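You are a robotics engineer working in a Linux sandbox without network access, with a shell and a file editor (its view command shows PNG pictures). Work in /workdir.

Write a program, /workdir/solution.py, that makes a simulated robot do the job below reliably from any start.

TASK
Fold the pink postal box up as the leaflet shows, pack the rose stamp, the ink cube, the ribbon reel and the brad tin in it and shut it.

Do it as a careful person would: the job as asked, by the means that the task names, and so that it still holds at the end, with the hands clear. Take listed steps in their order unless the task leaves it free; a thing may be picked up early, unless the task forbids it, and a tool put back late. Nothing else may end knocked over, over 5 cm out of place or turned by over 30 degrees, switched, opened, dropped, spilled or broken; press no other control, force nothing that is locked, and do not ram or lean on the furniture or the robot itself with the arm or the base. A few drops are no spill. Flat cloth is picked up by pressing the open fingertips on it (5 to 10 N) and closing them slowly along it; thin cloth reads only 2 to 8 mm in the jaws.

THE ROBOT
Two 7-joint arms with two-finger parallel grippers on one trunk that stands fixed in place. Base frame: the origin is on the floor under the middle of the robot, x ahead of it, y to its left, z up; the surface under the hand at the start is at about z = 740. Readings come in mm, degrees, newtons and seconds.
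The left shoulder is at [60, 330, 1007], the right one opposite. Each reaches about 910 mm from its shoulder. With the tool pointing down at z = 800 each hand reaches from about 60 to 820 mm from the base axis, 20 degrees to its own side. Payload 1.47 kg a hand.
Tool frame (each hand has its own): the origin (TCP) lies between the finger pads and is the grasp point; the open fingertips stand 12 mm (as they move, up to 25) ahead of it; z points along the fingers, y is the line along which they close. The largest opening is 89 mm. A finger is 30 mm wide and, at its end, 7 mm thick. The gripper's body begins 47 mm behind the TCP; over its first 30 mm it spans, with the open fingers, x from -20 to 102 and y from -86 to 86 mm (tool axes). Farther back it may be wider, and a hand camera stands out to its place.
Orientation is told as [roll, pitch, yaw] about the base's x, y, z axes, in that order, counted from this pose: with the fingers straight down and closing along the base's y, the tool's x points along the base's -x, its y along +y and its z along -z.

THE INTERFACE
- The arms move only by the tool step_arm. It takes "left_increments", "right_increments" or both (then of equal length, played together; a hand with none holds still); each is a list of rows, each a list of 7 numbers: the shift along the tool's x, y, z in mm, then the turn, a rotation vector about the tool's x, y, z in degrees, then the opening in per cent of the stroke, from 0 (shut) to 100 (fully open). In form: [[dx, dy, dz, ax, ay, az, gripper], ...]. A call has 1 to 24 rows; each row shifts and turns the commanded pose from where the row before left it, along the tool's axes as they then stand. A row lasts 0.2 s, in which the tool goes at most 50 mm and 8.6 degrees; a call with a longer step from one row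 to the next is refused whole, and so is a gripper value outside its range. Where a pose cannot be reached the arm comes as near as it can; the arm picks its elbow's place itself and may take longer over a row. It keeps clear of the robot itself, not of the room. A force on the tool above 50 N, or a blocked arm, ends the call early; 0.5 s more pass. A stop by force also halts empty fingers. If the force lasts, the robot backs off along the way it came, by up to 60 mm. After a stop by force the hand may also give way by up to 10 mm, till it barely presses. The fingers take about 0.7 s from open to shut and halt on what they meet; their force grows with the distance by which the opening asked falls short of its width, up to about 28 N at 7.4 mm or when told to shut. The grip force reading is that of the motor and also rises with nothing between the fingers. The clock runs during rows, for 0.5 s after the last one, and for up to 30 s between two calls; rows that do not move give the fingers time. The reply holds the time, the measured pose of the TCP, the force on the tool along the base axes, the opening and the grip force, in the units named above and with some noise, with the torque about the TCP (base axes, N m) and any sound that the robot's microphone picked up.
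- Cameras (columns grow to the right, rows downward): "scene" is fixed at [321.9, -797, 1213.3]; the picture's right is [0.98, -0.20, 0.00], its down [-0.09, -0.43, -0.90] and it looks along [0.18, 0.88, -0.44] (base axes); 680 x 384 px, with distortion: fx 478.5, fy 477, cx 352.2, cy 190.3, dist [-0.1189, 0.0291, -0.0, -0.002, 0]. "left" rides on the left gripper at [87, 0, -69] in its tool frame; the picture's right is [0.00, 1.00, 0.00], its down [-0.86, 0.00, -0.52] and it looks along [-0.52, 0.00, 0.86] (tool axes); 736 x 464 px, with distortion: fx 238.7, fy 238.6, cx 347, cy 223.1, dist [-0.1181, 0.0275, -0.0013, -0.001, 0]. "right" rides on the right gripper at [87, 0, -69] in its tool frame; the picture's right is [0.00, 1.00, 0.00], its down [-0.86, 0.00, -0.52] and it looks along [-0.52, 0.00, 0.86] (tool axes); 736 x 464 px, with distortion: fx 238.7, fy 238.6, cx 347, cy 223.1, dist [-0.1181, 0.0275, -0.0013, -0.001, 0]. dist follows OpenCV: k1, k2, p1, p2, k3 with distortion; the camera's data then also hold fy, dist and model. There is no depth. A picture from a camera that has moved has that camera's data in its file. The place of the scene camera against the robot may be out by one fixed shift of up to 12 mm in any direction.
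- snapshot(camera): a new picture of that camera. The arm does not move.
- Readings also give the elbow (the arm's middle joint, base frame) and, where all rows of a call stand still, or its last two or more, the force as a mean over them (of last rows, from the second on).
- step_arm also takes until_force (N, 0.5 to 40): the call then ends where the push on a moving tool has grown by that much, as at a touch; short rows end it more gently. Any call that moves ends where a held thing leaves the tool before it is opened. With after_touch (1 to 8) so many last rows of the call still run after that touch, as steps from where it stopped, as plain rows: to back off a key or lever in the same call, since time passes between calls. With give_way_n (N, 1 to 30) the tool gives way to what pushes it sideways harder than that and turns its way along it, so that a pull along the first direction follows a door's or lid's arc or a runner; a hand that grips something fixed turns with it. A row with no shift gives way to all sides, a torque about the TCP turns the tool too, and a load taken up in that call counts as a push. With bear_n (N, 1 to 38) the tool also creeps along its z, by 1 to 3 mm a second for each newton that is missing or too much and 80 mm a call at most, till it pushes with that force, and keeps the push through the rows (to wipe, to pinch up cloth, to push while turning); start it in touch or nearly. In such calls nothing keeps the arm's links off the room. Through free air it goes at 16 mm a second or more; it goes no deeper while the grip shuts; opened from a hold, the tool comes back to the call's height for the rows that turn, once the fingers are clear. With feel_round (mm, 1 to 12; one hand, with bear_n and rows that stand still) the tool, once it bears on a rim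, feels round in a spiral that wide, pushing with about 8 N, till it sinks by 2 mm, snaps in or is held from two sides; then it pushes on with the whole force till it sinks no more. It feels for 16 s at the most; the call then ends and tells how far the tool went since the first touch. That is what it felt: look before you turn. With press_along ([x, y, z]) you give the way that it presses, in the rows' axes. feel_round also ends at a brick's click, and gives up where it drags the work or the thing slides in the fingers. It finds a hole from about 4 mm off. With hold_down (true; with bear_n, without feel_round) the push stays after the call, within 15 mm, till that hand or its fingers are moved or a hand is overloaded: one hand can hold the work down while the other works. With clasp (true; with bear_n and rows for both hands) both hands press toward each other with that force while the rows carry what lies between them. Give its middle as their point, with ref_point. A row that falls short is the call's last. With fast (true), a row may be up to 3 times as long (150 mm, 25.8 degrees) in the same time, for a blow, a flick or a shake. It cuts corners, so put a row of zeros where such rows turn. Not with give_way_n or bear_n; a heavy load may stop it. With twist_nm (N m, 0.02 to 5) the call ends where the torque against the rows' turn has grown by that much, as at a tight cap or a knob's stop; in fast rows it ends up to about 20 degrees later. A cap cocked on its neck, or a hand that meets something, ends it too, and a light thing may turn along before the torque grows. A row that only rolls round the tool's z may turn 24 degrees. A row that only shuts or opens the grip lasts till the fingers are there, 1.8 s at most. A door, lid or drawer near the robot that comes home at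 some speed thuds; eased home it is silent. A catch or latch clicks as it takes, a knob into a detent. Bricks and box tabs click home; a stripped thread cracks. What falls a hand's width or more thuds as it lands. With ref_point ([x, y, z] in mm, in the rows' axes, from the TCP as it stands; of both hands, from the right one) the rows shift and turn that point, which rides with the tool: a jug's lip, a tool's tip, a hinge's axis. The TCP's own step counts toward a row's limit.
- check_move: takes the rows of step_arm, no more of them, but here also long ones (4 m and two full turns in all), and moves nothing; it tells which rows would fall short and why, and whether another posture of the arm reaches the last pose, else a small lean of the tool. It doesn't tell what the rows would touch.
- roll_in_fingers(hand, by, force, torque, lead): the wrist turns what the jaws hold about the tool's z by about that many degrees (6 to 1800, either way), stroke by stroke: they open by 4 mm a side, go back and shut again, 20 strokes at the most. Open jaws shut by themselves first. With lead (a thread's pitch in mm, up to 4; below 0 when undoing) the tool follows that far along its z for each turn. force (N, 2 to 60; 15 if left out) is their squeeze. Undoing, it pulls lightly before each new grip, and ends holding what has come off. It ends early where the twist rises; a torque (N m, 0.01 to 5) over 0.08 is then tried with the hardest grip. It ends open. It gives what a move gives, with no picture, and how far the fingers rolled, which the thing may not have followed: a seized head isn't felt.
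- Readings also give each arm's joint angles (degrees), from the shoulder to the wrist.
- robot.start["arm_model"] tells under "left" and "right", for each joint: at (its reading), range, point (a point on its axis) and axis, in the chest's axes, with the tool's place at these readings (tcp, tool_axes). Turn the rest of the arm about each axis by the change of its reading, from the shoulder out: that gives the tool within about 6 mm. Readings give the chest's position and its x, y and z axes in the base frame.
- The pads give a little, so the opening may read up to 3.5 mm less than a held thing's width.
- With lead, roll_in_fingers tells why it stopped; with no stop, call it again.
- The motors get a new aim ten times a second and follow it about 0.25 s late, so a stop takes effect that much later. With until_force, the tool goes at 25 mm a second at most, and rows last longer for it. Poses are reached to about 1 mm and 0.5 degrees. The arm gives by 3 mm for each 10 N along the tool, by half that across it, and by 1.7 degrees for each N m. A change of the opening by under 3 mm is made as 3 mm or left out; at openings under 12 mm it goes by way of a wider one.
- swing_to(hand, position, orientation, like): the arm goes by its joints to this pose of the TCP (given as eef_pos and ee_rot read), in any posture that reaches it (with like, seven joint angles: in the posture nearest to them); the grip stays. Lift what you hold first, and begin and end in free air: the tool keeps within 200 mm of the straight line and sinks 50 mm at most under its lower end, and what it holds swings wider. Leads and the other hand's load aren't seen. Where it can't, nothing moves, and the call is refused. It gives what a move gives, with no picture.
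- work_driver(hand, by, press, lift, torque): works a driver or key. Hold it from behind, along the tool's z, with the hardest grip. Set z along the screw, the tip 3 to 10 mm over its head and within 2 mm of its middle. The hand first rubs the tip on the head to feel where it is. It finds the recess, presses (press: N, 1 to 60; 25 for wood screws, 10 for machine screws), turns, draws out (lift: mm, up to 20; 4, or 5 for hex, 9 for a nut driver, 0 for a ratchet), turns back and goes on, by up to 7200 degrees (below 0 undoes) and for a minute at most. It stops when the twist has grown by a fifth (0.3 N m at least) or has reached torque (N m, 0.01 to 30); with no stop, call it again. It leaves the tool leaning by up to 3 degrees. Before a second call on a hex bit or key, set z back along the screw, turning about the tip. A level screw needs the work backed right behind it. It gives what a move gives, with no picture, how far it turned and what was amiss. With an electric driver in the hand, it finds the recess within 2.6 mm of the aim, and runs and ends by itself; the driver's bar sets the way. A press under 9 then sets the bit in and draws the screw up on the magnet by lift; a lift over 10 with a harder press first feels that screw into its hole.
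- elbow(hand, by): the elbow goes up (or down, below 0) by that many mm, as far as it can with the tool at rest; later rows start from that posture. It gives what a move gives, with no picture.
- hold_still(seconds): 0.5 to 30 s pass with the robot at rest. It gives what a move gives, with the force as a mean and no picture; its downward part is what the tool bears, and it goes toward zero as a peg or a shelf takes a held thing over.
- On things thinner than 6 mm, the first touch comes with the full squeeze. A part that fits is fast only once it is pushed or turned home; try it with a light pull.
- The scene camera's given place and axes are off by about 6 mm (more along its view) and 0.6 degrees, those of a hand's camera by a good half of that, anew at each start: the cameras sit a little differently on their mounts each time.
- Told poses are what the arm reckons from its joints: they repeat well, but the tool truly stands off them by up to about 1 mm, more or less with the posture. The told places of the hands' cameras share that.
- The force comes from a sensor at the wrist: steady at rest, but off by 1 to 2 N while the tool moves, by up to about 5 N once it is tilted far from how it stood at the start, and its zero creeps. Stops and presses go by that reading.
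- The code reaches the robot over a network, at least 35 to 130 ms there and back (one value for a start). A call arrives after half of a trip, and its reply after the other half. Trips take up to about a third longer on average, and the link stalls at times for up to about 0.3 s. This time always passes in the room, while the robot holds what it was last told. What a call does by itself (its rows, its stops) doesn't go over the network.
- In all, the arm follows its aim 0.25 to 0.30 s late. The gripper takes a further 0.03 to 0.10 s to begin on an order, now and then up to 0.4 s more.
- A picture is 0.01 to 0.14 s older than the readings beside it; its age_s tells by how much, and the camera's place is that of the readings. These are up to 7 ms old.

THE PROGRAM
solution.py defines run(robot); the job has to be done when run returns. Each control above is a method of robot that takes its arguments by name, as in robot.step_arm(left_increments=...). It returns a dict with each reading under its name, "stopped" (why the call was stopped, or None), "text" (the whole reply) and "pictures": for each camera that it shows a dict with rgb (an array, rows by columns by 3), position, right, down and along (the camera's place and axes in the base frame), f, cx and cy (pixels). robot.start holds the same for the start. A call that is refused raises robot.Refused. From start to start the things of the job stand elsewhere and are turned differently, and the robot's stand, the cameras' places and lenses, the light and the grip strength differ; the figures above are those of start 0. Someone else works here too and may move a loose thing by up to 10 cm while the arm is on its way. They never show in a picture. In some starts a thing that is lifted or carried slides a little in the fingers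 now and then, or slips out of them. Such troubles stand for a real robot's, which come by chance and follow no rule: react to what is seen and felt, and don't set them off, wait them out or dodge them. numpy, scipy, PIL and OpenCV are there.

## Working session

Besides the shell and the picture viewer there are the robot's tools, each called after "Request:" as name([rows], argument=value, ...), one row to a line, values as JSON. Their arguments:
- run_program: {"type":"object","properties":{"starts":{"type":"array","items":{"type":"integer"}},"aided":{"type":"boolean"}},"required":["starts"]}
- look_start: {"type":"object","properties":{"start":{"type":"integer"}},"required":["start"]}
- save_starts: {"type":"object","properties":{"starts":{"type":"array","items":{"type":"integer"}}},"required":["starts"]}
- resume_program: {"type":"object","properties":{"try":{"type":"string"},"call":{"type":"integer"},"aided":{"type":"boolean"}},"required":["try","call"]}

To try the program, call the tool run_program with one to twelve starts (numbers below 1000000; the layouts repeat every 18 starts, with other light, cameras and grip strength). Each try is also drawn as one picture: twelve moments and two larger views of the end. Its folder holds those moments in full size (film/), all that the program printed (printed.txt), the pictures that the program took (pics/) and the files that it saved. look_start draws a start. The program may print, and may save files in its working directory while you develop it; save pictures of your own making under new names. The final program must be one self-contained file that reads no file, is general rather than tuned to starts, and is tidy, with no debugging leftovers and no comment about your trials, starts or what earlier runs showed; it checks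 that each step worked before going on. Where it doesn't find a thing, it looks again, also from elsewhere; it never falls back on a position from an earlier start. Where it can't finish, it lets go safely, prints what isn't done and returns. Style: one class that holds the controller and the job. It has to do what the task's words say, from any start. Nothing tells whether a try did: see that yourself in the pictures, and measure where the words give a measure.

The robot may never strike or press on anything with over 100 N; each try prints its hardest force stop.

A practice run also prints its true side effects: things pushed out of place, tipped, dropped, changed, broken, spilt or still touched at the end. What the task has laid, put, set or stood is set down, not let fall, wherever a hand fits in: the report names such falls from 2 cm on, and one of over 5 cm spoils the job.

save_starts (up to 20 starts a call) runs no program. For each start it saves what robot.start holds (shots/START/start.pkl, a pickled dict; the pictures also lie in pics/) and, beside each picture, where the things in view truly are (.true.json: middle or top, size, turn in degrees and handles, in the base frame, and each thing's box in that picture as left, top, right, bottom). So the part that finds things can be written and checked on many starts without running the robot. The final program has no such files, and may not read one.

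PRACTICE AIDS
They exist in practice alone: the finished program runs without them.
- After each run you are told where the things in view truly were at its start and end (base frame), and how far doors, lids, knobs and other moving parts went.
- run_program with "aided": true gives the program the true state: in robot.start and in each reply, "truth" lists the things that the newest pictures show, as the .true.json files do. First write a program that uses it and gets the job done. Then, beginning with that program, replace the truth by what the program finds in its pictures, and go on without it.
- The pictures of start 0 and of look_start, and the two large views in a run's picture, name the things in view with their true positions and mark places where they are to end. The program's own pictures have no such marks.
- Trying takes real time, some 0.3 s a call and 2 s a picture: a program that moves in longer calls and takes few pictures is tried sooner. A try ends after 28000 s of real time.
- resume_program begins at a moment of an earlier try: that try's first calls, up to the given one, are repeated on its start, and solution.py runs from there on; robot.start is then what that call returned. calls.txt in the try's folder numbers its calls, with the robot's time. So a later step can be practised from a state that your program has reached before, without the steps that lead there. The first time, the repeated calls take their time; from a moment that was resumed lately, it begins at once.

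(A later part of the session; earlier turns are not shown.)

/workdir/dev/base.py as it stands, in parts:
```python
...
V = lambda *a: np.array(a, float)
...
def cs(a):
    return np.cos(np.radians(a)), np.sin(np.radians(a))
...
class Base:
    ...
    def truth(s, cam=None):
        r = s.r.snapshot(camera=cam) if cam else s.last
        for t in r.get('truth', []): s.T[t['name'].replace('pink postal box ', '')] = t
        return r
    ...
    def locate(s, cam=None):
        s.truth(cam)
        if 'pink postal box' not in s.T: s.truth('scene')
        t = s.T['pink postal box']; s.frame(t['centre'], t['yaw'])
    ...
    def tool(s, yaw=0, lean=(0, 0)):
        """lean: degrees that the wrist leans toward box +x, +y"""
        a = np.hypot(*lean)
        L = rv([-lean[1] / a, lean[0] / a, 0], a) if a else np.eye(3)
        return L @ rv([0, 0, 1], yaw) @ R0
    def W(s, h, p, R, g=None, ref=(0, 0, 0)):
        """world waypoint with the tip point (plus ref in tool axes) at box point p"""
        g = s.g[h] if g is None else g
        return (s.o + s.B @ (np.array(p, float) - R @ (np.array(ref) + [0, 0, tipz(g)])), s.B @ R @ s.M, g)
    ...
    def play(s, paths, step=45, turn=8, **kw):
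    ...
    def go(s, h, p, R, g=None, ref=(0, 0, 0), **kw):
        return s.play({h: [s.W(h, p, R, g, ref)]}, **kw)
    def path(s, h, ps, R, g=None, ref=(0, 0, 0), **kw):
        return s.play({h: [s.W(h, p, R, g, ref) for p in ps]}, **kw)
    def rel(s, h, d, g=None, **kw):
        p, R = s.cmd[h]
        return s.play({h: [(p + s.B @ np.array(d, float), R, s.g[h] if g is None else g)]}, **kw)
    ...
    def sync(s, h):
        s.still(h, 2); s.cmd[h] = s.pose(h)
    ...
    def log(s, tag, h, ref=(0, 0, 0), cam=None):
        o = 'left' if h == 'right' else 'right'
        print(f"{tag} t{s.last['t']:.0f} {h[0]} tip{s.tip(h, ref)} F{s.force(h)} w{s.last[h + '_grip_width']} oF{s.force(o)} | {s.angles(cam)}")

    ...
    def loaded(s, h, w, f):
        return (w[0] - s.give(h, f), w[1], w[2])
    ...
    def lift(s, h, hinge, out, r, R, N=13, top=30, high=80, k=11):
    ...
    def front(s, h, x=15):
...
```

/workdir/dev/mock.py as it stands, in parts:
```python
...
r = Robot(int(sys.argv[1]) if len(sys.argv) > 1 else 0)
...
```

```bash
cd /workdir && ls && ls dev runs | head -120 && cat dev/base.py
```

```text
dev
pics
runs
shots
solution.py
start0
dev:
arm.py
base.py
cam.py
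e.py
e_ab.py
fitk.py
mock.py

runs:
002_start0
003_start0
004_start0
005_start0
006_start0
007_start0
008_start0
009_start0
010_start0
011_start0
012_start0
013_start0
014_start0
015_start0
016_start0
017_start0
018_start0
018_start2
018_start3
018_start9
019_start0
020_start0
021_start0
021_start17
021_start5
022_start0
022_start5
023_start0
023_start5
024_start0
024_start17
024_start5
025_start0
025_start17
025_start5
026_start0
026_start5
027_start0
028_start0
029_start0
029_start17
029_start5
030_start0
031_start0
032_start0
import numpy as np, cv2
from scipy.spatial.transform import Rotation as Rot
np.set_printoptions(suppress=True, precision=1, linewidth=200)
R0 = np.diag([-1.0, 1.0, -1.0])
V = lambda *a: np.array(a, float)
def rot_of(rpy):
    return Rot.from_euler('xyz', rpy, degrees=True).as_matrix() @ R0
def rpy_of(R):
    return Rot.from_matrix(R @ R0.T).as_euler('xyz', degrees=True)
def rv(axis, deg):
    return Rot.from_rotvec(np.array(axis, float) * np.radians(deg)).as_matrix()
def tipz(g):
    return float(np.interp(g, [0, 25, 50, 75, 100], [24.5, 25.3, 23.8, 19.6, 12.2]))
def cs(a):
    return np.cos(np.radians(a)), np.sin(np.radians(a))
ARM = {'left': {'axis': [[0.0, 0.0, -1.0], [0.9191, 0.3941, 0.0], [0.1286, -0.2998, -0.9453], [0.424, 0.8783, -0.2209], [-0.8705, 0.4625, 0.1681], [0.4691, 0.8831, -0.0002], [0.0004, 0.0, 1.0]], 'point': [[60.0, 330.0, 0.0], [60.0, 330.0, 0.0], [22.3, 417.8, 277.0], [69.4, 398.3, 289.6], [386.9, 249.3, 306.5], [386.9, 249.3, 306.5], [454.0, 213.6, 209.4]], 'at': [66.79, -19.04, -42.62, 114.17, -12.94, 80.34, -151.99]}, 'right': {'axis': [[0.0, 0.0, 1.0], [-0.9932, 0.1162, 0.0], [-0.0366, -0.3127, 0.9492], [-0.5571, 0.7949, 0.2404], [0.7657, 0.6037, -0.2219], [-0.6191, 0.7853, 0.0003], [-0.0003, 0.0002, -1.0]], 'point': [[60.0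, -330.0, 0.0], [60.0, -330.0, 0.0], [49.3, -421.6, 278.1], [92.8, -394.3, 288.8], [380.0, -192.2, 286.0], [380.0, -192.2, 286.0], [439.7, -145.2, 189.0]], 'at': [83.33, -18.35, -49.79, 115.3, -14.25, 77.19, -141.75]}}
class Stop(Exception): pass
class Base:
    """box frame: x away from robot side, y toward front wall, z above table"""
    def __init__(s, robot):
        s.r = robot; s.last = robot.start
        s.g = {h: round(min(100, s.last[h + '_grip_width'] / .887)) for h in ('left', 'right')}
        s.cmd = {h: s.pose(h) for h in s.g}
        s.T = {}; s.mute = []; s.rec = []; s.m = None
        s.locate()
    def pose(s, h):
        return np.array(s.last[h + '_eef_pos'], float), rot_of(s.last[h + '_ee_rot'])
    def truth(s, cam=None):
        r = s.r.snapshot(camera=cam) if cam else s.last
        for t in r.get('truth', []): s.T[t['name'].replace('pink postal box ', '')] = t
        return r
    def angles(s, cam=None):
        seen = {}
        for c in (['left', 'right', 'scene'] if cam == 'all' else [cam]):
            seen.update({t['name']: t for t in s.truth(c)['truth']})
        b = s.T['pink postal box']
        return ' '.join(f"{''.join(w[0] for w in t['name'].split()[3:]).replace('l','lid',t['name'].endswith('lid'))}={t['now']:.0f}" for _, t in sorted(seen.items()) if 'now' in t and 'postal' in t['name'] and abs(t['now']) > .6 and not any(w in t['name'] for w in s.mute)) + f" box {b['centre'][0]:.0f},{b['centre'][1]:.0f},{b['centre'][2]:.0f} {b['yaw']:.0f} t{b['tilt']}"
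    def locate(s, cam=None):
        s.truth(cam)
        if 'pink postal box' not in s.T: s.truth('scene')
        t = s.T['pink postal box']; s.frame(t['centre'], t['yaw'])
    def frame(s, c, yaw):
        if s.m is None:
            s.m = 1 if np.cos(np.radians(yaw)) < 0 else -1
            s.F, s.K = ('left', 'right')[::s.m]; s.M = np.diag([1.0, s.m, 1.0])
        s.o = np.array([c[0], c[1], 740.0]); s.B = rv([0, 0, 1], yaw - 180 * (s.m > 0)) @ s.M
    def tool(s, yaw=0, lean=(0, 0)):
        """lean: degrees that the wrist leans toward box +x, +y"""
        a = np.hypot(*lean)
        L = rv([-lean[1] / a, lean[0] / a, 0], a) if a else np.eye(3)
        return L @ rv([0, 0, 1], yaw) @ R0
    def W(s, h, p, R, g=None, ref=(0, 0, 0)):
        """world waypoint with the tip point (plus ref in tool axes) at box point p"""
        g = s.g[h] if g is None else g
        return (s.o + s.B @ (np.array(p, float) - R @ (np.array(ref) + [0, 0, tipz(g)])), s.B @ R @ s.M, g)
    def tip(s, h, ref=(0, 0, 0), cmd=False):
        p, R = s.cmd[h] if cmd else s.pose(h)
        return s.B.T @ (p + R @ s.M @ (np.array(ref) + [0, 0, tipz(s.g[h] if cmd else s.last[h + '_grip_width'] / .887)]) - s.o)
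    def force(s, h):
        return s.B.T @ np.array(s.last[h + '_wrist_force'])
    def dense(s, h, wps, step=45, turn=8):
        out = []; p0, Ra = s.cmd[h]; g0 = s.g[h]
        for p, R, g in wps:
            r = Rot.from_matrix(Ra.T @ R).as_rotvec()
            n = int(max(1, np.ceil(np.linalg.norm(p - p0) / step), np.ceil(np.degrees(np.linalg.norm(r)) / turn)))
            out += [(p0 + (p - p0) * i / n, Ra @ Rot.from_rotvec(r * i / n).as_matrix(), g) for i in range(1, n + 1)]
            p0, Ra = p, R
        return out
    def play(s, paths, step=45, turn=8, **kw):
        paths = {h: s.dense(h, w, step, turn) for h, w in paths.items()}
        n = max(map(len, paths.values()))
        paths = {h: w + [w[-1]] * (n - len(w)) for h, w in paths.items()}
        for i in range(0, n, 24):
            args = {}
            for h, w in paths.items():
                rows = []; p0, Ra = s.cmd[h]
                for p, R, g in w[i:i + 24]:
                    rows.append([float(v) for v in (*(Ra.T @ (p - p0)), *Rot.from_matrix(Ra.T @ R).as_rotvec(degrees=True), g)])
                    p0, Ra = p, R
                s.cmd[h] = (p0, Ra); s.g[h] = g
                args[h + '_increments'] = rows
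            s.last = s.r.step_arm(**args, **kw)
            if not s.last['stopped'] and 'bear_n' not in kw:
                for h in paths: s.rec.append((h, s.cmd[h], s.pose(h), s.last[h + '_wrist_force'], s.last[h + '_moment'], s.last[h + '_joint angles']))
            if s.last['stopped'] or 'bear_n' in kw:
                for h in (s.g if s.last['stopped'] else paths): s.cmd[h] = s.pose(h)
            if s.last['stopped']:
                if 'as much as was asked' not in s.last['stopped']: print('STOP', s.last['stopped']); raise Stop
                break
        for h in paths:
            e = np.linalg.norm(s.cmd[h][0] - s.pose(h)[0])
            if e > 25: print('SHORT', h, round(e), s.last['text'].split('chest axes')[-1][60:300].replace('\n', ' '))
        return s.last['stopped']
    def go(s, h, p, R, g=None, ref=(0, 0, 0), **kw):
        return s.play({h: [s.W(h, p, R, g, ref)]}, **kw)
    def path(s, h, ps, R, g=None, ref=(0, 0, 0), **kw):
        return s.play({h: [s.W(h, p, R, g, ref) for p in ps]}, **kw)
    def rel(s, h, d, g=None, **kw):
        p, R = s.cmd[h]
        return s.play({h: [(p + s.B @ np.array(d, float), R, s.g[h] if g is None else g)]}, **kw)
    def still(s, h, n=3, g=None, **kw):
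        return s.play({h: [(*s.cmd[h], s.g[h] if g is None else g)] * n}, **kw)
    def wait(s, t):
        s.last = s.r.hold_still(seconds=t)
    def sync(s, h):
        s.still(h, 2); s.cmd[h] = s.pose(h)
    def bear(s, h, n, along=(0, 0, -1)):
        s.still(h, 6, bear_n=n, hold_down=True, press_along=[float(v) for v in s.cmd[h][1].T @ s.B @ np.array(along, float)])
    def log(s, tag, h, ref=(0, 0, 0), cam=None):
        o = 'left' if h == 'right' else 'right'
        print(f"{tag} t{s.last['t']:.0f} {h[0]} tip{s.tip(h, ref)} F{s.force(h)} w{s.last[h + '_grip_width']} oF{s.force(o)} | {s.angles(cam)}")

    # ---- primitives
    def other(s, h): return 'left' if h == 'right' else 'right'
    def give(s, h, f):
        """world deflection of the tip under box-frame force f on the tool"""
        m = s.r.start['arm_model'][h] if 'arm_model' in s.r.start else ARM[h]
        R, t, J = np.eye(3), V(*s.last['chest position']), []
        p, Rt = s.pose(h); tip = p + Rt[:, 2] * 24
        for a, p, q0, q in zip(m['axis'], m['point'], m['at'], s.last[h + '_joint angles']):
            a, p = R @ a, R @ p + t
            D = rv(a, q - q0); R, t = D @ R, D @ (t - p) + p
            J.append(np.cross(a, tip - p))
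        J = np.array(J); k = V(1700, 1100, 760, 850, 420, 600, 600) * 1000
        return (J.T / k @ J + .14 * np.eye(3)) @ s.B @ f
    def loaded(s, h, w, f):
        return (w[0] - s.give(h, f), w[1], w[2])
    def bearing(s, h, f):
        return s.loaded(h, (*s.cmd[h], s.g[h]), V(*f) - s.force(h))
    def hold(s, h, xy, side, lean=40, high=70):
        R = s.tool(0, (0, lean * side))
        s.path(h, [[*xy, high], [*xy, 12]], R, 0)
        s.rel(h, [0, 0, -16], step=4, until_force=3)
        s.play({h: [s.bearing(h, (0, 0, 26))]}, step=5)
        for _ in range(2): s.play({h: [s.bearing(h, (0, 0, 30))]})
        s.log('hold', h)
    def release(s, h, up=70):
        p, R = s.pose(h)
        s.play({h: [(p + V(0, 0, 3), s.cmd[h][1], 0), (p + V(0, 0, up), s.cmd[h][1], 0)]})
    def panel(s, h, hinge, out, R):
        """returns tip(t, z): waypoint with the finger's face t mm outward of the hinge, tip at z"""
        out = V(*out, 0); ref = np.round(R.T @ -out) * V(15, 7, 0)
        return (lambda t, z: s.W(h, V(*hinge, z) + out * t, R, 0, ref)), out, ref
    def lift(s, h, hinge, out, r, R, N=13, top=30, high=80, k=11):
        at, out, ref = s.panel(h, hinge, out, R); o = s.other(h); Z = V(0, 0, 1)
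        where = lambda: ((s.tip(h, ref) - V(*hinge, 0)) @ out, s.tip(h, ref)[2])
        s.play({h: [at(r + 7, high), at(r + 7, 8), at(r + 7, 3.5), at(r + 7, 3.5)]}); f0 = s.force(h)
        for z in (-.5, -2, -3.5):
            s.play({h: [at(r + 7, z)] * 2}, step=3)
            if (s.force(h) - f0)[2] > 1: break
        z = where()[1]
        for t in (r - 1, r - 3.5, r - 6):
            s.play({h: [s.loaded(h, at(t + 3, z), Z * 3), s.loaded(h, at(t, z), out * 2 + Z * 3), s.loaded(h, at(t, z), out * 5 + Z * 3)]})
            if (s.force(h) - f0) @ out > 3.5: break
        t = where()[0]; print(f' edge z{z:.1f} t{t:.1f} z{where()[1]:.1f}', s.force(h) - f0)
        def arc(a):
            c, n = cs(a); T = min(200, k * a) / r
            return s.loaded(h, at(t - r + (r - .7) * c, z + r * n), (out * c + Z * n) * N + (out * n - Z * c) * T)
        s.play({h: [s.loaded(h, at(t, z), out * N * .7 + Z * 3), s.loaded(h, at(t - .7, z), out * N + Z * 3)] + [arc(a) for a in np.linspace(0, top, int(top / 7.5) + 1)[1:]], o: [s.bearing(o, -out * N * x + Z * 30) for x in (.3, .45)]}); s.log(' lift', h, ref)
        s.play({h: [at(t + 7, r * cs(top)[1] - 4), at(t + 7, 7)], o: [s.bearing(o, Z * 30)]})
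    def sweep(s, h, hinge, out, r, R, amax, hold, deep=9, back=55, r2=None):
        at, out, ref = s.panel(h, hinge, out, R); r2 = r2 or r - 13
        def P(a, lead):
            c, n = cs(a)
            if a <= 90: return at(r * c + 1.5 * n - lead, max(2.5, 1.5 + r * n - np.interp(a, [0, 40, 90], [6, 7, deep])))
            q = np.interp(a, [90, 110], [r - deep, r2])
            return at(q * c + (1.5 - lead) * n, 1.5 + q * n - (1.5 - lead) * c)
        lead = lambda a: np.interp(a, [6, 30, 60], [4, 6, 2])
        s.play({h: [at(r + 5, 3)] + [P(a, lead(a)) for a in [10, 20, 30, 40, 50]]}); s.log(' half', h, ref)
        if s.force(h) @ out < 1.5: return False
        s.play({h: [P(a, lead(a)) for a in [62, 75, 90, *np.linspace(90, amax, int((amax - 90) / 12) + 2)[1:]]]})
        s.wait(hold); s.log(' held', h, ref)
        s.play({h: [P(a, 0) for a in [*np.linspace(amax, 105, 4)[1:], 98, 92, 86, 80, 70]] + [at(r * cs(70)[0] + 6, 75)]})
        return True
    def ear(s, h, sx, sy, emax, hold, R, repush=False):
        H = V(85 * sx, 78.3 * sy)
        def P(e, z=19):
            c, n = cs(e); d = V(-sx * n, sy * c); nn = V(sx * c, sy * n)
            return [*(H + d * 36 + nn * (1.5 + 15 * abs(c) + 12 * abs(n))), z]
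        s.path(h, [P(-35, 80), P(-35, 27)] + [P(e, np.interp(e, [0, 60], [27, 19])) for e in np.linspace(0, emax, 11)], R, 0)
        s.wait(hold); s.log(' held', h)
        ps = [P(e) for e in np.linspace(emax, 65, 5)[1:]]
        if repush: ps += [[sx * 120, sy * 118, 32], [sx * 122, sy * 60, 38]] + [[sx * x, sy * 60, 38] for x in (106, 99, 95, 95, 99, 103, 112)]
        s.path(h, ps + [[*ps[-1][:2], 80]], R, 0)
    def front(s, h, x=15):
        R = s.tool(270); at, out, ref = s.panel(h, (x, 0), (0, 1), R); o = s.other(h); Z = V(0, 0, 1)
        s.play({h: [at(y, z) for y, z in [(192, 6), (183, 8), (176, 13), (167, 17), (154, 18), (143, 20)]]}); s.log(' curl', h, ref)
        def arc(a):
            c, n = cs(a); r = np.interp(a, [18, 41, 70], [63, 65, 66])
            return s.loaded(h, at(81.5 + r * c, 1.5 + r * n), (out * n - Z * c) * 3.5)
        for aa in ([25, 33, 42], [55, 68], [81, 94], [106]):
            s.play({h: [arc(a) for a in aa]}); s.log(' up', h, ref)
        for y, z, f in [(62, 60.5, V(0, 5, 12)), (61, 60, V(0, 7, 22)), (60, 58.5, V(0, 8, 30)), (59, 56.5, V(0, 7, 35)), (58, 55, V(0, 5, 38))]:
            s.play({h: [s.loaded(h, at(y, z), f)] * 2}); s.log(' press', h, ref)
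        Rk = s.tool(0, (0, -40)); s.rel(o, [0, 0, 40]); s.sync(o)
        def skin(phi, q):
            c, n = cs(phi)
            return [x - 55, 75 - q * n + 1.5 * c, 53.5 + q * c + 1.5 * n]
        kref = V(0, 7, 0)
        s.path(o, [[x - 55, -10, 45], [x - 55, 15, 60], skin(100, 40)], Rk, 0, kref); s.log(' k', o, kref)
        for phi in (125, 150, 165, 180, 188):
            s.path(o, [skin(phi, 40)], Rk, 0, kref, step=6); s.log(f' tuck {phi}', o, kref); [print(k, s.last[k]) for k in s.last if k not in s.r.start and 'mean' not in k and 'allow' not in k]
        s.path(o, [[x - 55, 50, 30], [x - 55, 0, 100]], Rk, 0, kref); s.release(h)
def run(robot):
    import pickle
    b = Base(robot)
    try: job(b, robot, b.F, b.K)
    except Stop: b.log('stopped', b.F); b.log('stopped', b.K)
    finally: pickle.dump(b.rec, open('rec.pkl', 'wb'))
```

```bash
cd /workdir && cat dev/e.py && echo ------------- && cat dev/e_ab.py && echo ------------
```

```text
def job(b, robot, F, K):
    b.locate(F); b.mute = ['back ear']
    b.play({F: [b.W(F, [0, 200, 90], b.tool(a), 0) for a in (90, 180, 270)]}, turn=22)
    b.lift(F, (5, 136), (0, 1), 51.5, b.tool(270), N=10, top=76, k=4)
    b.locate()
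    b.front(F)
    b.log('END', F, cam='all')
-------------
def job(b, robot, F, K):
    c = b.T['pink postal box']['centre']; amax = {439: 152, 452: 160}.get(round(c[0]), 168)
    R = b.tool(-90); R0_ = b.tool(0)
    b.play({F: [b.W(F, [0, 25, 120], b.tool(0, (0, 40)), 0)], K: [b.W(K, [-150, -40, 120], R, 0)]})
    b.hold(F, (0, 25), 1)
    for sx in (-1, 1):
        b.locate()
        if sx > 0: b.path(K, [[-120, -100, 90], [120, -100, 90]], R)
        for k in range(3):
            b.lift(K, (81.5 * sx, -35), (sx, 0), 51, R); b.locate()
            if b.sweep(K, (81.5 * sx, -48), (sx, 0), 51, R, amax, 5): break
        else: return
        b.log('SIDE', K)
    for sx in (1, -1):
        b.locate(); b.ear(K, sx, -1, 160, 4, b.tool(0, (0, -10))); b.log('EAR', K)
    b.locate(); b.hold(K, (0, -40), -1, high=90); b.release(F, 90)
    for sx in (1, -1):
        b.locate(); b.ear(F, sx, 1, 155, 4, b.tool(0, (0, 10)), True); b.log('EAR', F)
    b.go(F, [-100, 130, 100], R0_); b.go(F, [0, 190, 80], R0_)
    b.locate(F)
    b.lift(F, (0, 136), (0, 1), 51.5, R0_, N=13, top=53, k=5.5)
    b.log('FRONT', F); b.locate()
    b.front(F)
    b.still(F, 2, g=40); b.rel(F, [0, 0, 90]); b.log('END', F, cam='all')
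------------
```

```bash
cd /workdir && cat > dev/e.py <<'EOF'
def job(b, robot, F, K):
    b.locate(F); b.mute = ['back ear']
    b.go(F, [0, 200, 90], b.tool(0), 0)
    b.play({F: [b.W(F, [0, 200, 90], b.tool(a), 0) for a in (90, 180, 270)]})
    b.lift(F, (5, 136), (0, 1), 51.5, b.tool(270), N=10, top=76, k=4)
    b.locate()
    b.front(F)
    b.log('END', F, cam='all')
EOF
cat dev/base.py dev/e.py > solution.py; python3 dev/mock.py 2>&1 | tail -3; ls start0 start0/pics; ls pics
```

```text
mock ok 31 calls 41 s; last: END t41 l tip[  7.4  84.7 105.4] F[-4.1  7.4  6. ] w0.0 oF[-
start0:
pics

start0/pics:
000_left.json
000_left.png
000_right.json
000_right.png
000_scene.json
000_scene.png
blank.png
flat0.png
grip.png
leaf.png
leaf2.png
scenes0.png
scenes1.png
top.png
```

Request:
resume_program(try="029_start0", call=47, aided=true)

```text
start 0: the program ran to its end; ended at 151 s after 32 calls; force stops 0; side effects: none; picture: runs/033_start0/film.png
truly, at the start (base frame, mm): pink postal box middle [439.0, -4.0, 741.0], turned -164.0 degrees; rose stamp middle [595.0, 272.0, 750.0], turned 115.0 degrees; pink postal box inside top [440.0, -6.0, 743.0], turned -164.0 degrees; ink cube middle [636.0, 68.0, 750.0], turned -111.0 degrees; ribbon reel middle [673.0, -29.0, 750.0], turned 141.0 degrees; brad tin middle [655.0, -295.0, 750.0], turned -135.0 degrees; pink postal box back wall middle [469.0, -107.0, 741.0], turned to -0.0 degrees (shut 90.0, open 0.0); pink postal box right back ear middle [366.0, -137.0, 741.0], turned to 0.0 degrees (shut 90.0, open 0.0); pink postal box lid middle [498.0, -205.0, 741.0], turned to 0.0 degrees (shut 90.0, open 0.0); pink postal box right lid wing middle [406.0, -235.0, 741.0], turned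 to 0.0 degrees (shut 90.0, open 0.0); pink postal box inner wall middle [393.0, 154.0, 741.0], turned to -0.0 degrees (shut 90.0, open 0.0); pink postal box left back ear middle [572.0, -77.0, 741.0], turned to 0.0 degrees (shut 90.0, open 0.0); pink postal box right side middle [336.0, -34.0, 741.0], turned to -0.0 degrees (shut 90.0, open 0.0); pink postal box wall top middle [401.0, 126.0, 741.0], turned to -0.0 degrees (shut 90.0, open 0.0); pink postal box left front ear middle [511.0, 129.0, 741.0], turned to -0.0 degrees (shut 90.0, open 0.0); pink postal box left lid wing middle [592.0, -181.0, 741.0], turned to 0.0 degrees (shut 90.0, open 0.0)
truly, at the end (base frame, mm): pink postal box middle [422.0, 0.0, 741.0], turned -174.0 degrees; rose stamp middle [595.0, 272.0, 750.0], turned 115.0 degrees; pink postal box inside top [422.0, -2.0, 743.0], turned -174.0 degrees; ink cube middle [636.0, 68.0, 750.0], turned -111.0 degrees; ribbon reel middle [673.0, -29.0, 750.0], turned 141.0 degrees; brad tin middle [655.0, -295.0, 750.0], turned -135.0 degrees; pink postal box inner wall middle [413.0, 93.0, 806.0], turned to 32.8 degrees (shut 90.0, open 0.0); pink postal box right back ear middle [375.0, -83.0, 769.0], turned to 89.3 degrees (shut 90.0, open 0.0); pink postal box wall top middle [411.0, 112.0, 785.0], turned to 50.8 degrees (shut 90.0, open 0.0); pink postal box right side middle [339.0, -8.0, 767.0], turned to 85.0 degrees (shut 90.0, open 0.0); pink postal box left back ear middle [486.0, -72.0, 771.0], turned to 90.2 degrees (shut 90.0, open 0.0); pink postal box left front ear middle [470.0, 85.0, 771.0], turned to 86.5 degrees (shut 90.0, open 0.0); pink postal box front wall middle [413.0, 97.0, 762.0], turned to 52.3 degrees (shut 90.0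, open 0.0); pink postal box back wall middle [433.0, -107.0, 741.0], turned to -0.0 degrees (shut 90.0, open 0.0); pink postal box right front ear middle [360.0, 74.0, 769.0], turned to 87.6 degrees (shut 90.0, open 0.0); pink postal box left side middle [507.0, 8.0, 767.0], turned to 82.3 degrees (shut 90.0, open 0.0)
truly, parts that move: pink postal box back wall turns from 90 (shut) to 0 (open) degrees: -0 at the start, -0.9 to 0.3 on the way, -0 at the end; pink postal box right back ear turns from 90 (shut) to 0 (open) degrees: 0 at the start, 0 to 89.4 on the way, 89.3 at the end; pink postal box lid turns from 90 (shut) to 0 (open) degrees: 0 at the start, -0.3 to 0 on the way, -0.3 at the end; pink postal box right lid wing turns from 90 (shut) to 0 (open) degrees: 0 at the start, 0 to 0 on the way, 0 at the end; pink postal box inner wall turns from 90 (shut) to 0 (open) degrees: -0 at the start, -0 to 70.3 on the way, 32.8 at the end; pink postal box left back ear turns from 90 (shut) to 0 (open) degrees: 0 at the start, 0 to 90.3 on the way, 90.2 at the end; pink postal box right side turns from 90 (shut) to 0 (open) degrees: -0 at the start, -0 to 89.4 on the way, 85 at the end; pink postal box wall top turns from 90 (shut) to 0 (open) degrees: -0 at the start, -0 to 91.9 on the way, 50.8 at the end
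 l tip[ 15.3 141.7  20.1] F[-0.1  2.7  2.3] w0.0 oF[ 1.  -1.  29.3] | fw=4 iw=69 lfe=86 ls=82 rfe=88 rs=85 wt=15 box 438,-5,741 -164 t0
 up t132 l tip[ 14.7 129.3  45.7] F[-1.2  6.   2.2] w0.0 oF[ 0.5 -1.7 29.8] | fw=31 iw=54 lfe=86 ls=82 rfe=88 rs=85 wt=12 box 438,-5,741 -164 t0
 up t134 l tip[ 14.8 103.1  63.9] F[-1.8  2.5  2.2] w0.0 oF[ 0.9 -1.4 29.8] | fw=60 iw=49 lfe=86 ls=82 rfe=88 rs=85 wt=11 box 438,-6,741 -164 t0
 up t134 l tip[14.7 73.4 68.4] F[-1.4  1.6  2.2] w0.0 oF[ 0.9 -1.4 29.6] | fw=87 iw=45 lfe=89 ls=82 rfe=89 rs=85 wt=9 box 438,-6,741 -164 t0
 up t135 l tip[15.3 61.4 65.9] F[-0.3  3.8  3.5] w0.0 oF[ 0.3 -2.1 29.9] | fw=91 iw=56 lfe=98 ls=82 rfe=103 rs=84 wt=14 box 438,-6,741 -164 t0
 press t136 l tip[15.4 59.6 60.8] F[1.8 1.2 6.2] w0.0 oF[ 0.5 -1.6 29.7] | fw=91 iw=69 lfe=98 ls=82 rfe=103 rs=84 wt=16 box 438,-6,741 -164 t0
 press t137 l tip[15.5 59.1 60. ] F[ 1.4  3.2 13.5] w0.0 oF[ 0.8 -1.7 29.6] | fw=92 iw=70 lfe=99 ls=82 rfe=105 rs=84 wt=18 box 438,-6,741 -164 t0
 press t138 l tip[15.6 58.2 59.5] F[ 2.1  3.3 20.1] w0.0 oF[ 0.8 -1.3 29.2] | fw=92 iw=66 lfe=103 ls=82 rfe=110 rs=84 wt=22 box 438,-6,741 -164 t0
 press t139 l tip[15.3 56.  58.3] F[ 2.8  1.  25.7] w0.0 oF[ 1.  -1.1 29.4] | fw=92 iw=46 lfe=104 ls=82 rfe=112 rs=84 wt=43 box 438,-6,741 -164 t0
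 press t140 l tip[15.3 55.7 58. ] F[ 0.9  2.2 31.3] w0.0 oF[ 1.2 -1.2 29.3] | fw=92 iw=42 lfe=105 ls=82 rfe=113 rs=84 wt=47 box 438,-6,741 -164 t0
 k t143 r tip[-39.9  29.9  47.4] F[ -3.6 -12.1   0.9] w0.0 oF[-0.3  9.5 34.7] | fw=88 iw=48 lfe=99 ls=85 rfe=102 rs=85 wt=54 box 438,-6,742 -164 t0
 tuck 125 t145 r tip[-39.8  36.4  29. ] F[-1.6 -9.3 -3.7] w0.0 oF[ 1.9  7.6 29.3] | bw=-1 fw=85 iw=41 lfe=89 ls=89 rfe=89 rs=89 wt=82 box 438,-6,742 -165 t1
 tuck 150 t146 r tip[-41.4  49.1  14.8] F[-2.7 -7.9 -7. ] w0.0 oF[ 2.2  6.3 27.4] | fw=88 iw=49 lfe=90 ls=89 rfe=90 rs=89 wt=89 box 433,-3,742 -167 t0
 tuck 165 t147 r tip[-41.7  56.9  10. ] F[ -3.8 -10.4  -1.8] w0.0 oF[ 2.2  7.8 27.4] | fw=88 iw=55 lfe=90 ls=89 rfe=90 rs=89 wt=91 box 430,-1,742 -169 t0
 tuck 180 t148 r tip[-41.9  64.6   9.2] F[ -6.3 -17.1   0.3] w0.0 oF[ 3.4 12.2 28.7] | fw=88 iw=56 lfe=90 ls=89 rfe=90 rs=89 wt=92 box 426,2,741 -172 t0
 tuck 188 t149 r tip[-41.6  68.6   8.9] F[ -7.1 -19.7   0. ] w0.0 oF[ 5.  13.8 29.1] | fw=88 iw=56 lfe=90 ls=89 rfe=90 rs=89 wt=92 box 424,4,741 -174 t0
END t151 l tip[ 15.6  74.5 122.9] F[-0.   0.2  0.3] w0.0 oF[-0.   0.3  0.2] | fw=52 iw=33 lfe=86 ls=82 rfe=88 rs=85 wt=51 box 422,0,741 -174 t0
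```

View /workdir/runs/033_start0/film.png

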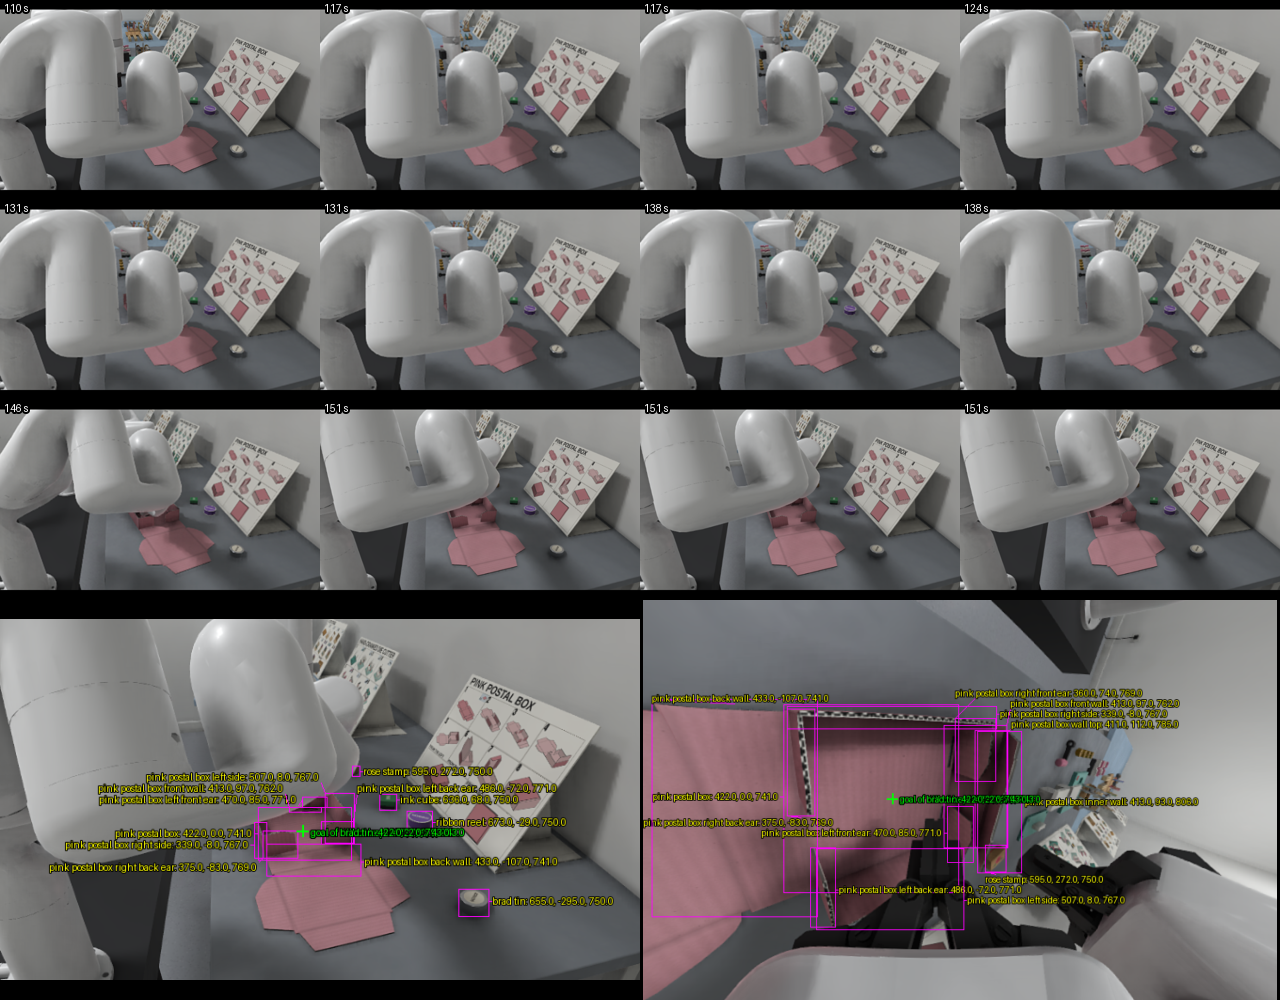

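```bash
cd /workdir && cat runs/033_start0/printed.txt | head -20; ls runs/033_start0/pics | tail -30; ls runs/033_start0/film; tail -35 runs/033_start0/calls.txt | cut -c1-200
```

```text
 edge z-0.2 t52.2 z-0.5 [-2.1  9.3  6.9]
 lift t128 l tip[  3.6 148.2  48.2] F[-0.3  3.3  2. ] w0.0 oF[-1.2 -3.4 30.5] | fw=3 iw=61 lfe=86 ls=82 rfe=88 rs=85 wt=16 box 438,-5,741 -164 t0
 curl t131 l tip[ 15.3 141.7  20.1] F[-0.1  2.7  2.3] w0.0 oF[ 1.  -1.  29.3] | fw=4 iw=69 lfe=86 ls=82 rfe=88 rs=85 wt=15 box 438,-5,741 -164 t0
 up t132 l tip[ 14.7 129.3  45.7] F[-1.2  6.   2.2] w0.0 oF[ 0.5 -1.7 29.8] | fw=31 iw=54 lfe=86 ls=82 rfe=88 rs=85 wt=12 box 438,-5,741 -164 t0
 up t134 l tip[ 14.8 103.1  63.9] F[-1.8  2.5  2.2] w0.0 oF[ 0.9 -1.4 29.8] | fw=60 iw=49 lfe=86 ls=82 rfe=88 rs=85 wt=11 box 438,-6,741 -164 t0
 up t134 l tip[14.7 73.4 68.4] F[-1.4  1.6  2.2] w0.0 oF[ 0.9 -1.4 29.6] | fw=87 iw=45 lfe=89 ls=82 rfe=89 rs=85 wt=9 box 438,-6,741 -164 t0
 up t135 l tip[15.3 61.4 65.9] F[-0.3  3.8  3.5] w0.0 oF[ 0.3 -2.1 29.9] | fw=91 iw=56 lfe=98 ls=82 rfe=103 rs=84 wt=14 box 438,-6,741 -164 t0
 press t136 l tip[15.4 59.6 60.8] F[1.8 1.2 6.2] w0.0 oF[ 0.5 -1.6 29.7] | fw=91 iw=69 lfe=98 ls=82 rfe=103 rs=84 wt=16 box 438,-6,741 -164 t0
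 press t137 l tip[15.5 59.1 60. ] F[ 1.4  3.2 13.5] w0.0 oF[ 0.8 -1.7 29.6] | fw=92 iw=70 lfe=99 ls=82 rfe=105 rs=84 wt=18 box 438,-6,741 -164 t0
 press t138 l tip[15.6 58.2 59.5] F[ 2.1  3.3 20.1] w0.0 oF[ 0.8 -1.3 29.2] | fw=92 iw=66 lfe=103 ls=82 rfe=110 rs=84 wt=22 box 438,-6,741 -164 t0
 press t139 l tip[15.3 56.  58.3] F[ 2.8  1.  25.7] w0.0 oF[ 1.  -1.1 29.4] | fw=92 iw=46 lfe=104 ls=82 rfe=112 rs=84 wt=43 box 438,-6,741 -164 t0
 press t140 l tip[15.3 55.7 58. ] F[ 0.9  2.2 31.3] w0.0 oF[ 1.2 -1.2 29.3] | fw=92 iw=42 lfe=105 ls=82 rfe=113 rs=84 wt=47 box 438,-6,741 -164 t0
 k t143 r tip[-39.9  29.9  47.4] F[ -3.6 -12.1   0.9] w0.0 oF[-0.3  9.5 34.7] | fw=88 iw=48 lfe=99 ls=85 rfe=102 rs=85 wt=54 box 438,-6,742 -164 t0
 tuck 125 t145 r tip[-39.8  36.4  29. ] F[-1.6 -9.3 -3.7] w0.0 oF[ 1.9  7.6 29.3] | bw=-1 fw=85 iw=41 lfe=89 ls=89 rfe=89 rs=89 wt=82 box 438,-6,742 -165 t1
 tuck 150 t146 r tip[-41.4  49.1  14.8] F[-2.7 -7.9 -7. ] w0.0 oF[ 2.2  6.3 27.4] | fw=88 iw=49 lfe=90 ls=89 rfe=90 rs=89 wt=89 box 433,-3,742 -167 t0
 tuck 165 t147 r tip[-41.7  56.9  10. ] F[ -3.8 -10.4  -1.8] w0.0 oF[ 2.2  7.8 27.4] | fw=88 iw=55 lfe=90 ls=89 rfe=90 rs=89 wt=91 box 430,-1,742 -169 t0
 tuck 180 t148 r tip[-41.9  64.6   9.2] F[ -6.3 -17.1   0.3] w0.0 oF[ 3.4 12.2 28.7] | fw=88 iw=56 lfe=90 ls=89 rfe=90 rs=89 wt=92 box 426,2,741 -172 t0
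 tuck 188 t149 r tip[-41.6  68.6   8.9] F[ -7.1 -19.7   0. ] w0.0 oF[ 5.  13.8 29.1] | fw=88 iw=56 lfe=90 ls=89 rfe=90 rs=89 wt=92 box 424,4,741 -174 t0
END t151 l tip[ 15.6  74.5 122.9] F[-0.   0.2  0.3] w0.0 oF[-0.   0.3  0.2] | fw=52 iw=33 lfe=86 ls=82 rfe=88 rs=85 wt=51 box 422,0,741 -174 t0
066_left.json
066_left.png
100_left.json
100_left.png
101_right.json
101_right.png
102_scene.json
102_scene.png
00_110s.png
01_117s.png
02_117s.png
03_124s.png
04_131s.png
05_131s.png
06_138s.png
07_138s.png
08_146s.png
09_151s.png
10_151s.png
11_151s.png
45 109.0 s step_arm
46 110.0 s step_arm
47 111.2 s step_arm
48 111.2 s snapshot
49 112.1 s step_arm
50 117.5 s step_arm
51 120.5 s step_arm
52 122.1 s step_arm
53 123.3 s step_arm
54 124.5 s step_arm
55 127.5 s step_arm
56 129.5 s step_arm
57 131.3 s step_arm
58 132.5 s step_arm
59 133.5 s step_arm
60 134.5 s step_arm
61 135.3 s step_arm
62 136.3 s step_arm
63 137.3 s step_arm
64 138.4 s step_arm
65 139.3 s step_arm
66 140.4 s step_arm
67 141.2 s step_arm
68 142.2 s step_arm
69 143.4 s step_arm
70 144.6 s step_arm
71 145.8 s step_arm
72 146.8 s step_arm
73 147.8 s step_arm
74 148.6 s step_arm
75 149.8 s step_arm
76 151.0 s step_arm
77 151.1 s snapshot
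78 151.1 s snapshot
79 151.2 s snapshot
```

```bash
cd /workdir
cat > dev/e.py <<'EOF'
def job(b, robot, F, K):
    b.locate(F); b.mute = ['back ear']
    o = K; x = 15; s = b
    Rk = s.tool(0, (0, -40)); s.rel(o, [0, 0, 40]); s.sync(o)
    def skin(phi, q):
        c, n = cs(phi)
        return [x - 50, 75 - q * n + 1.5 * c, 53.5 + q * c + 1.5 * n]
    kref = V(0, 7, 0)
    s.path(o, [[x - 50, -10, 45], [x - 50, 15, 65], skin(75, 36)], Rk, 0, kref); s.log(' k', o, kref)
    for phi, q, f in ((100, 36, 5), (125, 34, 6), (150, 32, 7), (165, 32, 8), (175, 32, 8), (182, 32, 9), (186, 32, 12)):
        c, n = cs(phi)
        s.play({o: [s.loaded(o, s.W(o, skin(phi, q), Rk, 0, kref), V(0, c, n) * f)] * 2}, step=6); s.log(f' tuck {phi}', o, kref); [print(k, s.last[k]) for k in s.last if k not in s.r.start and 'mean' not in k and 'allow' not in k]
    s.truth(K)
    s.path(o, [[x - 50, 50, 30], [x - 50, 0, 100]], Rk, 0, kref); s.rel(F, [0, 0, 80])
    b.log('END', F, cam='all')
EOF
cat dev/base.py dev/e.py > solution.py; python3 dev/mock.py 2>&1 | tail -3
```

```text
mock ok 12 calls 14 s; last: END t14 l tip[ 74.3 205.3 394.4] F[-4.1  7.4 -6. ] w88.7 oF[
```

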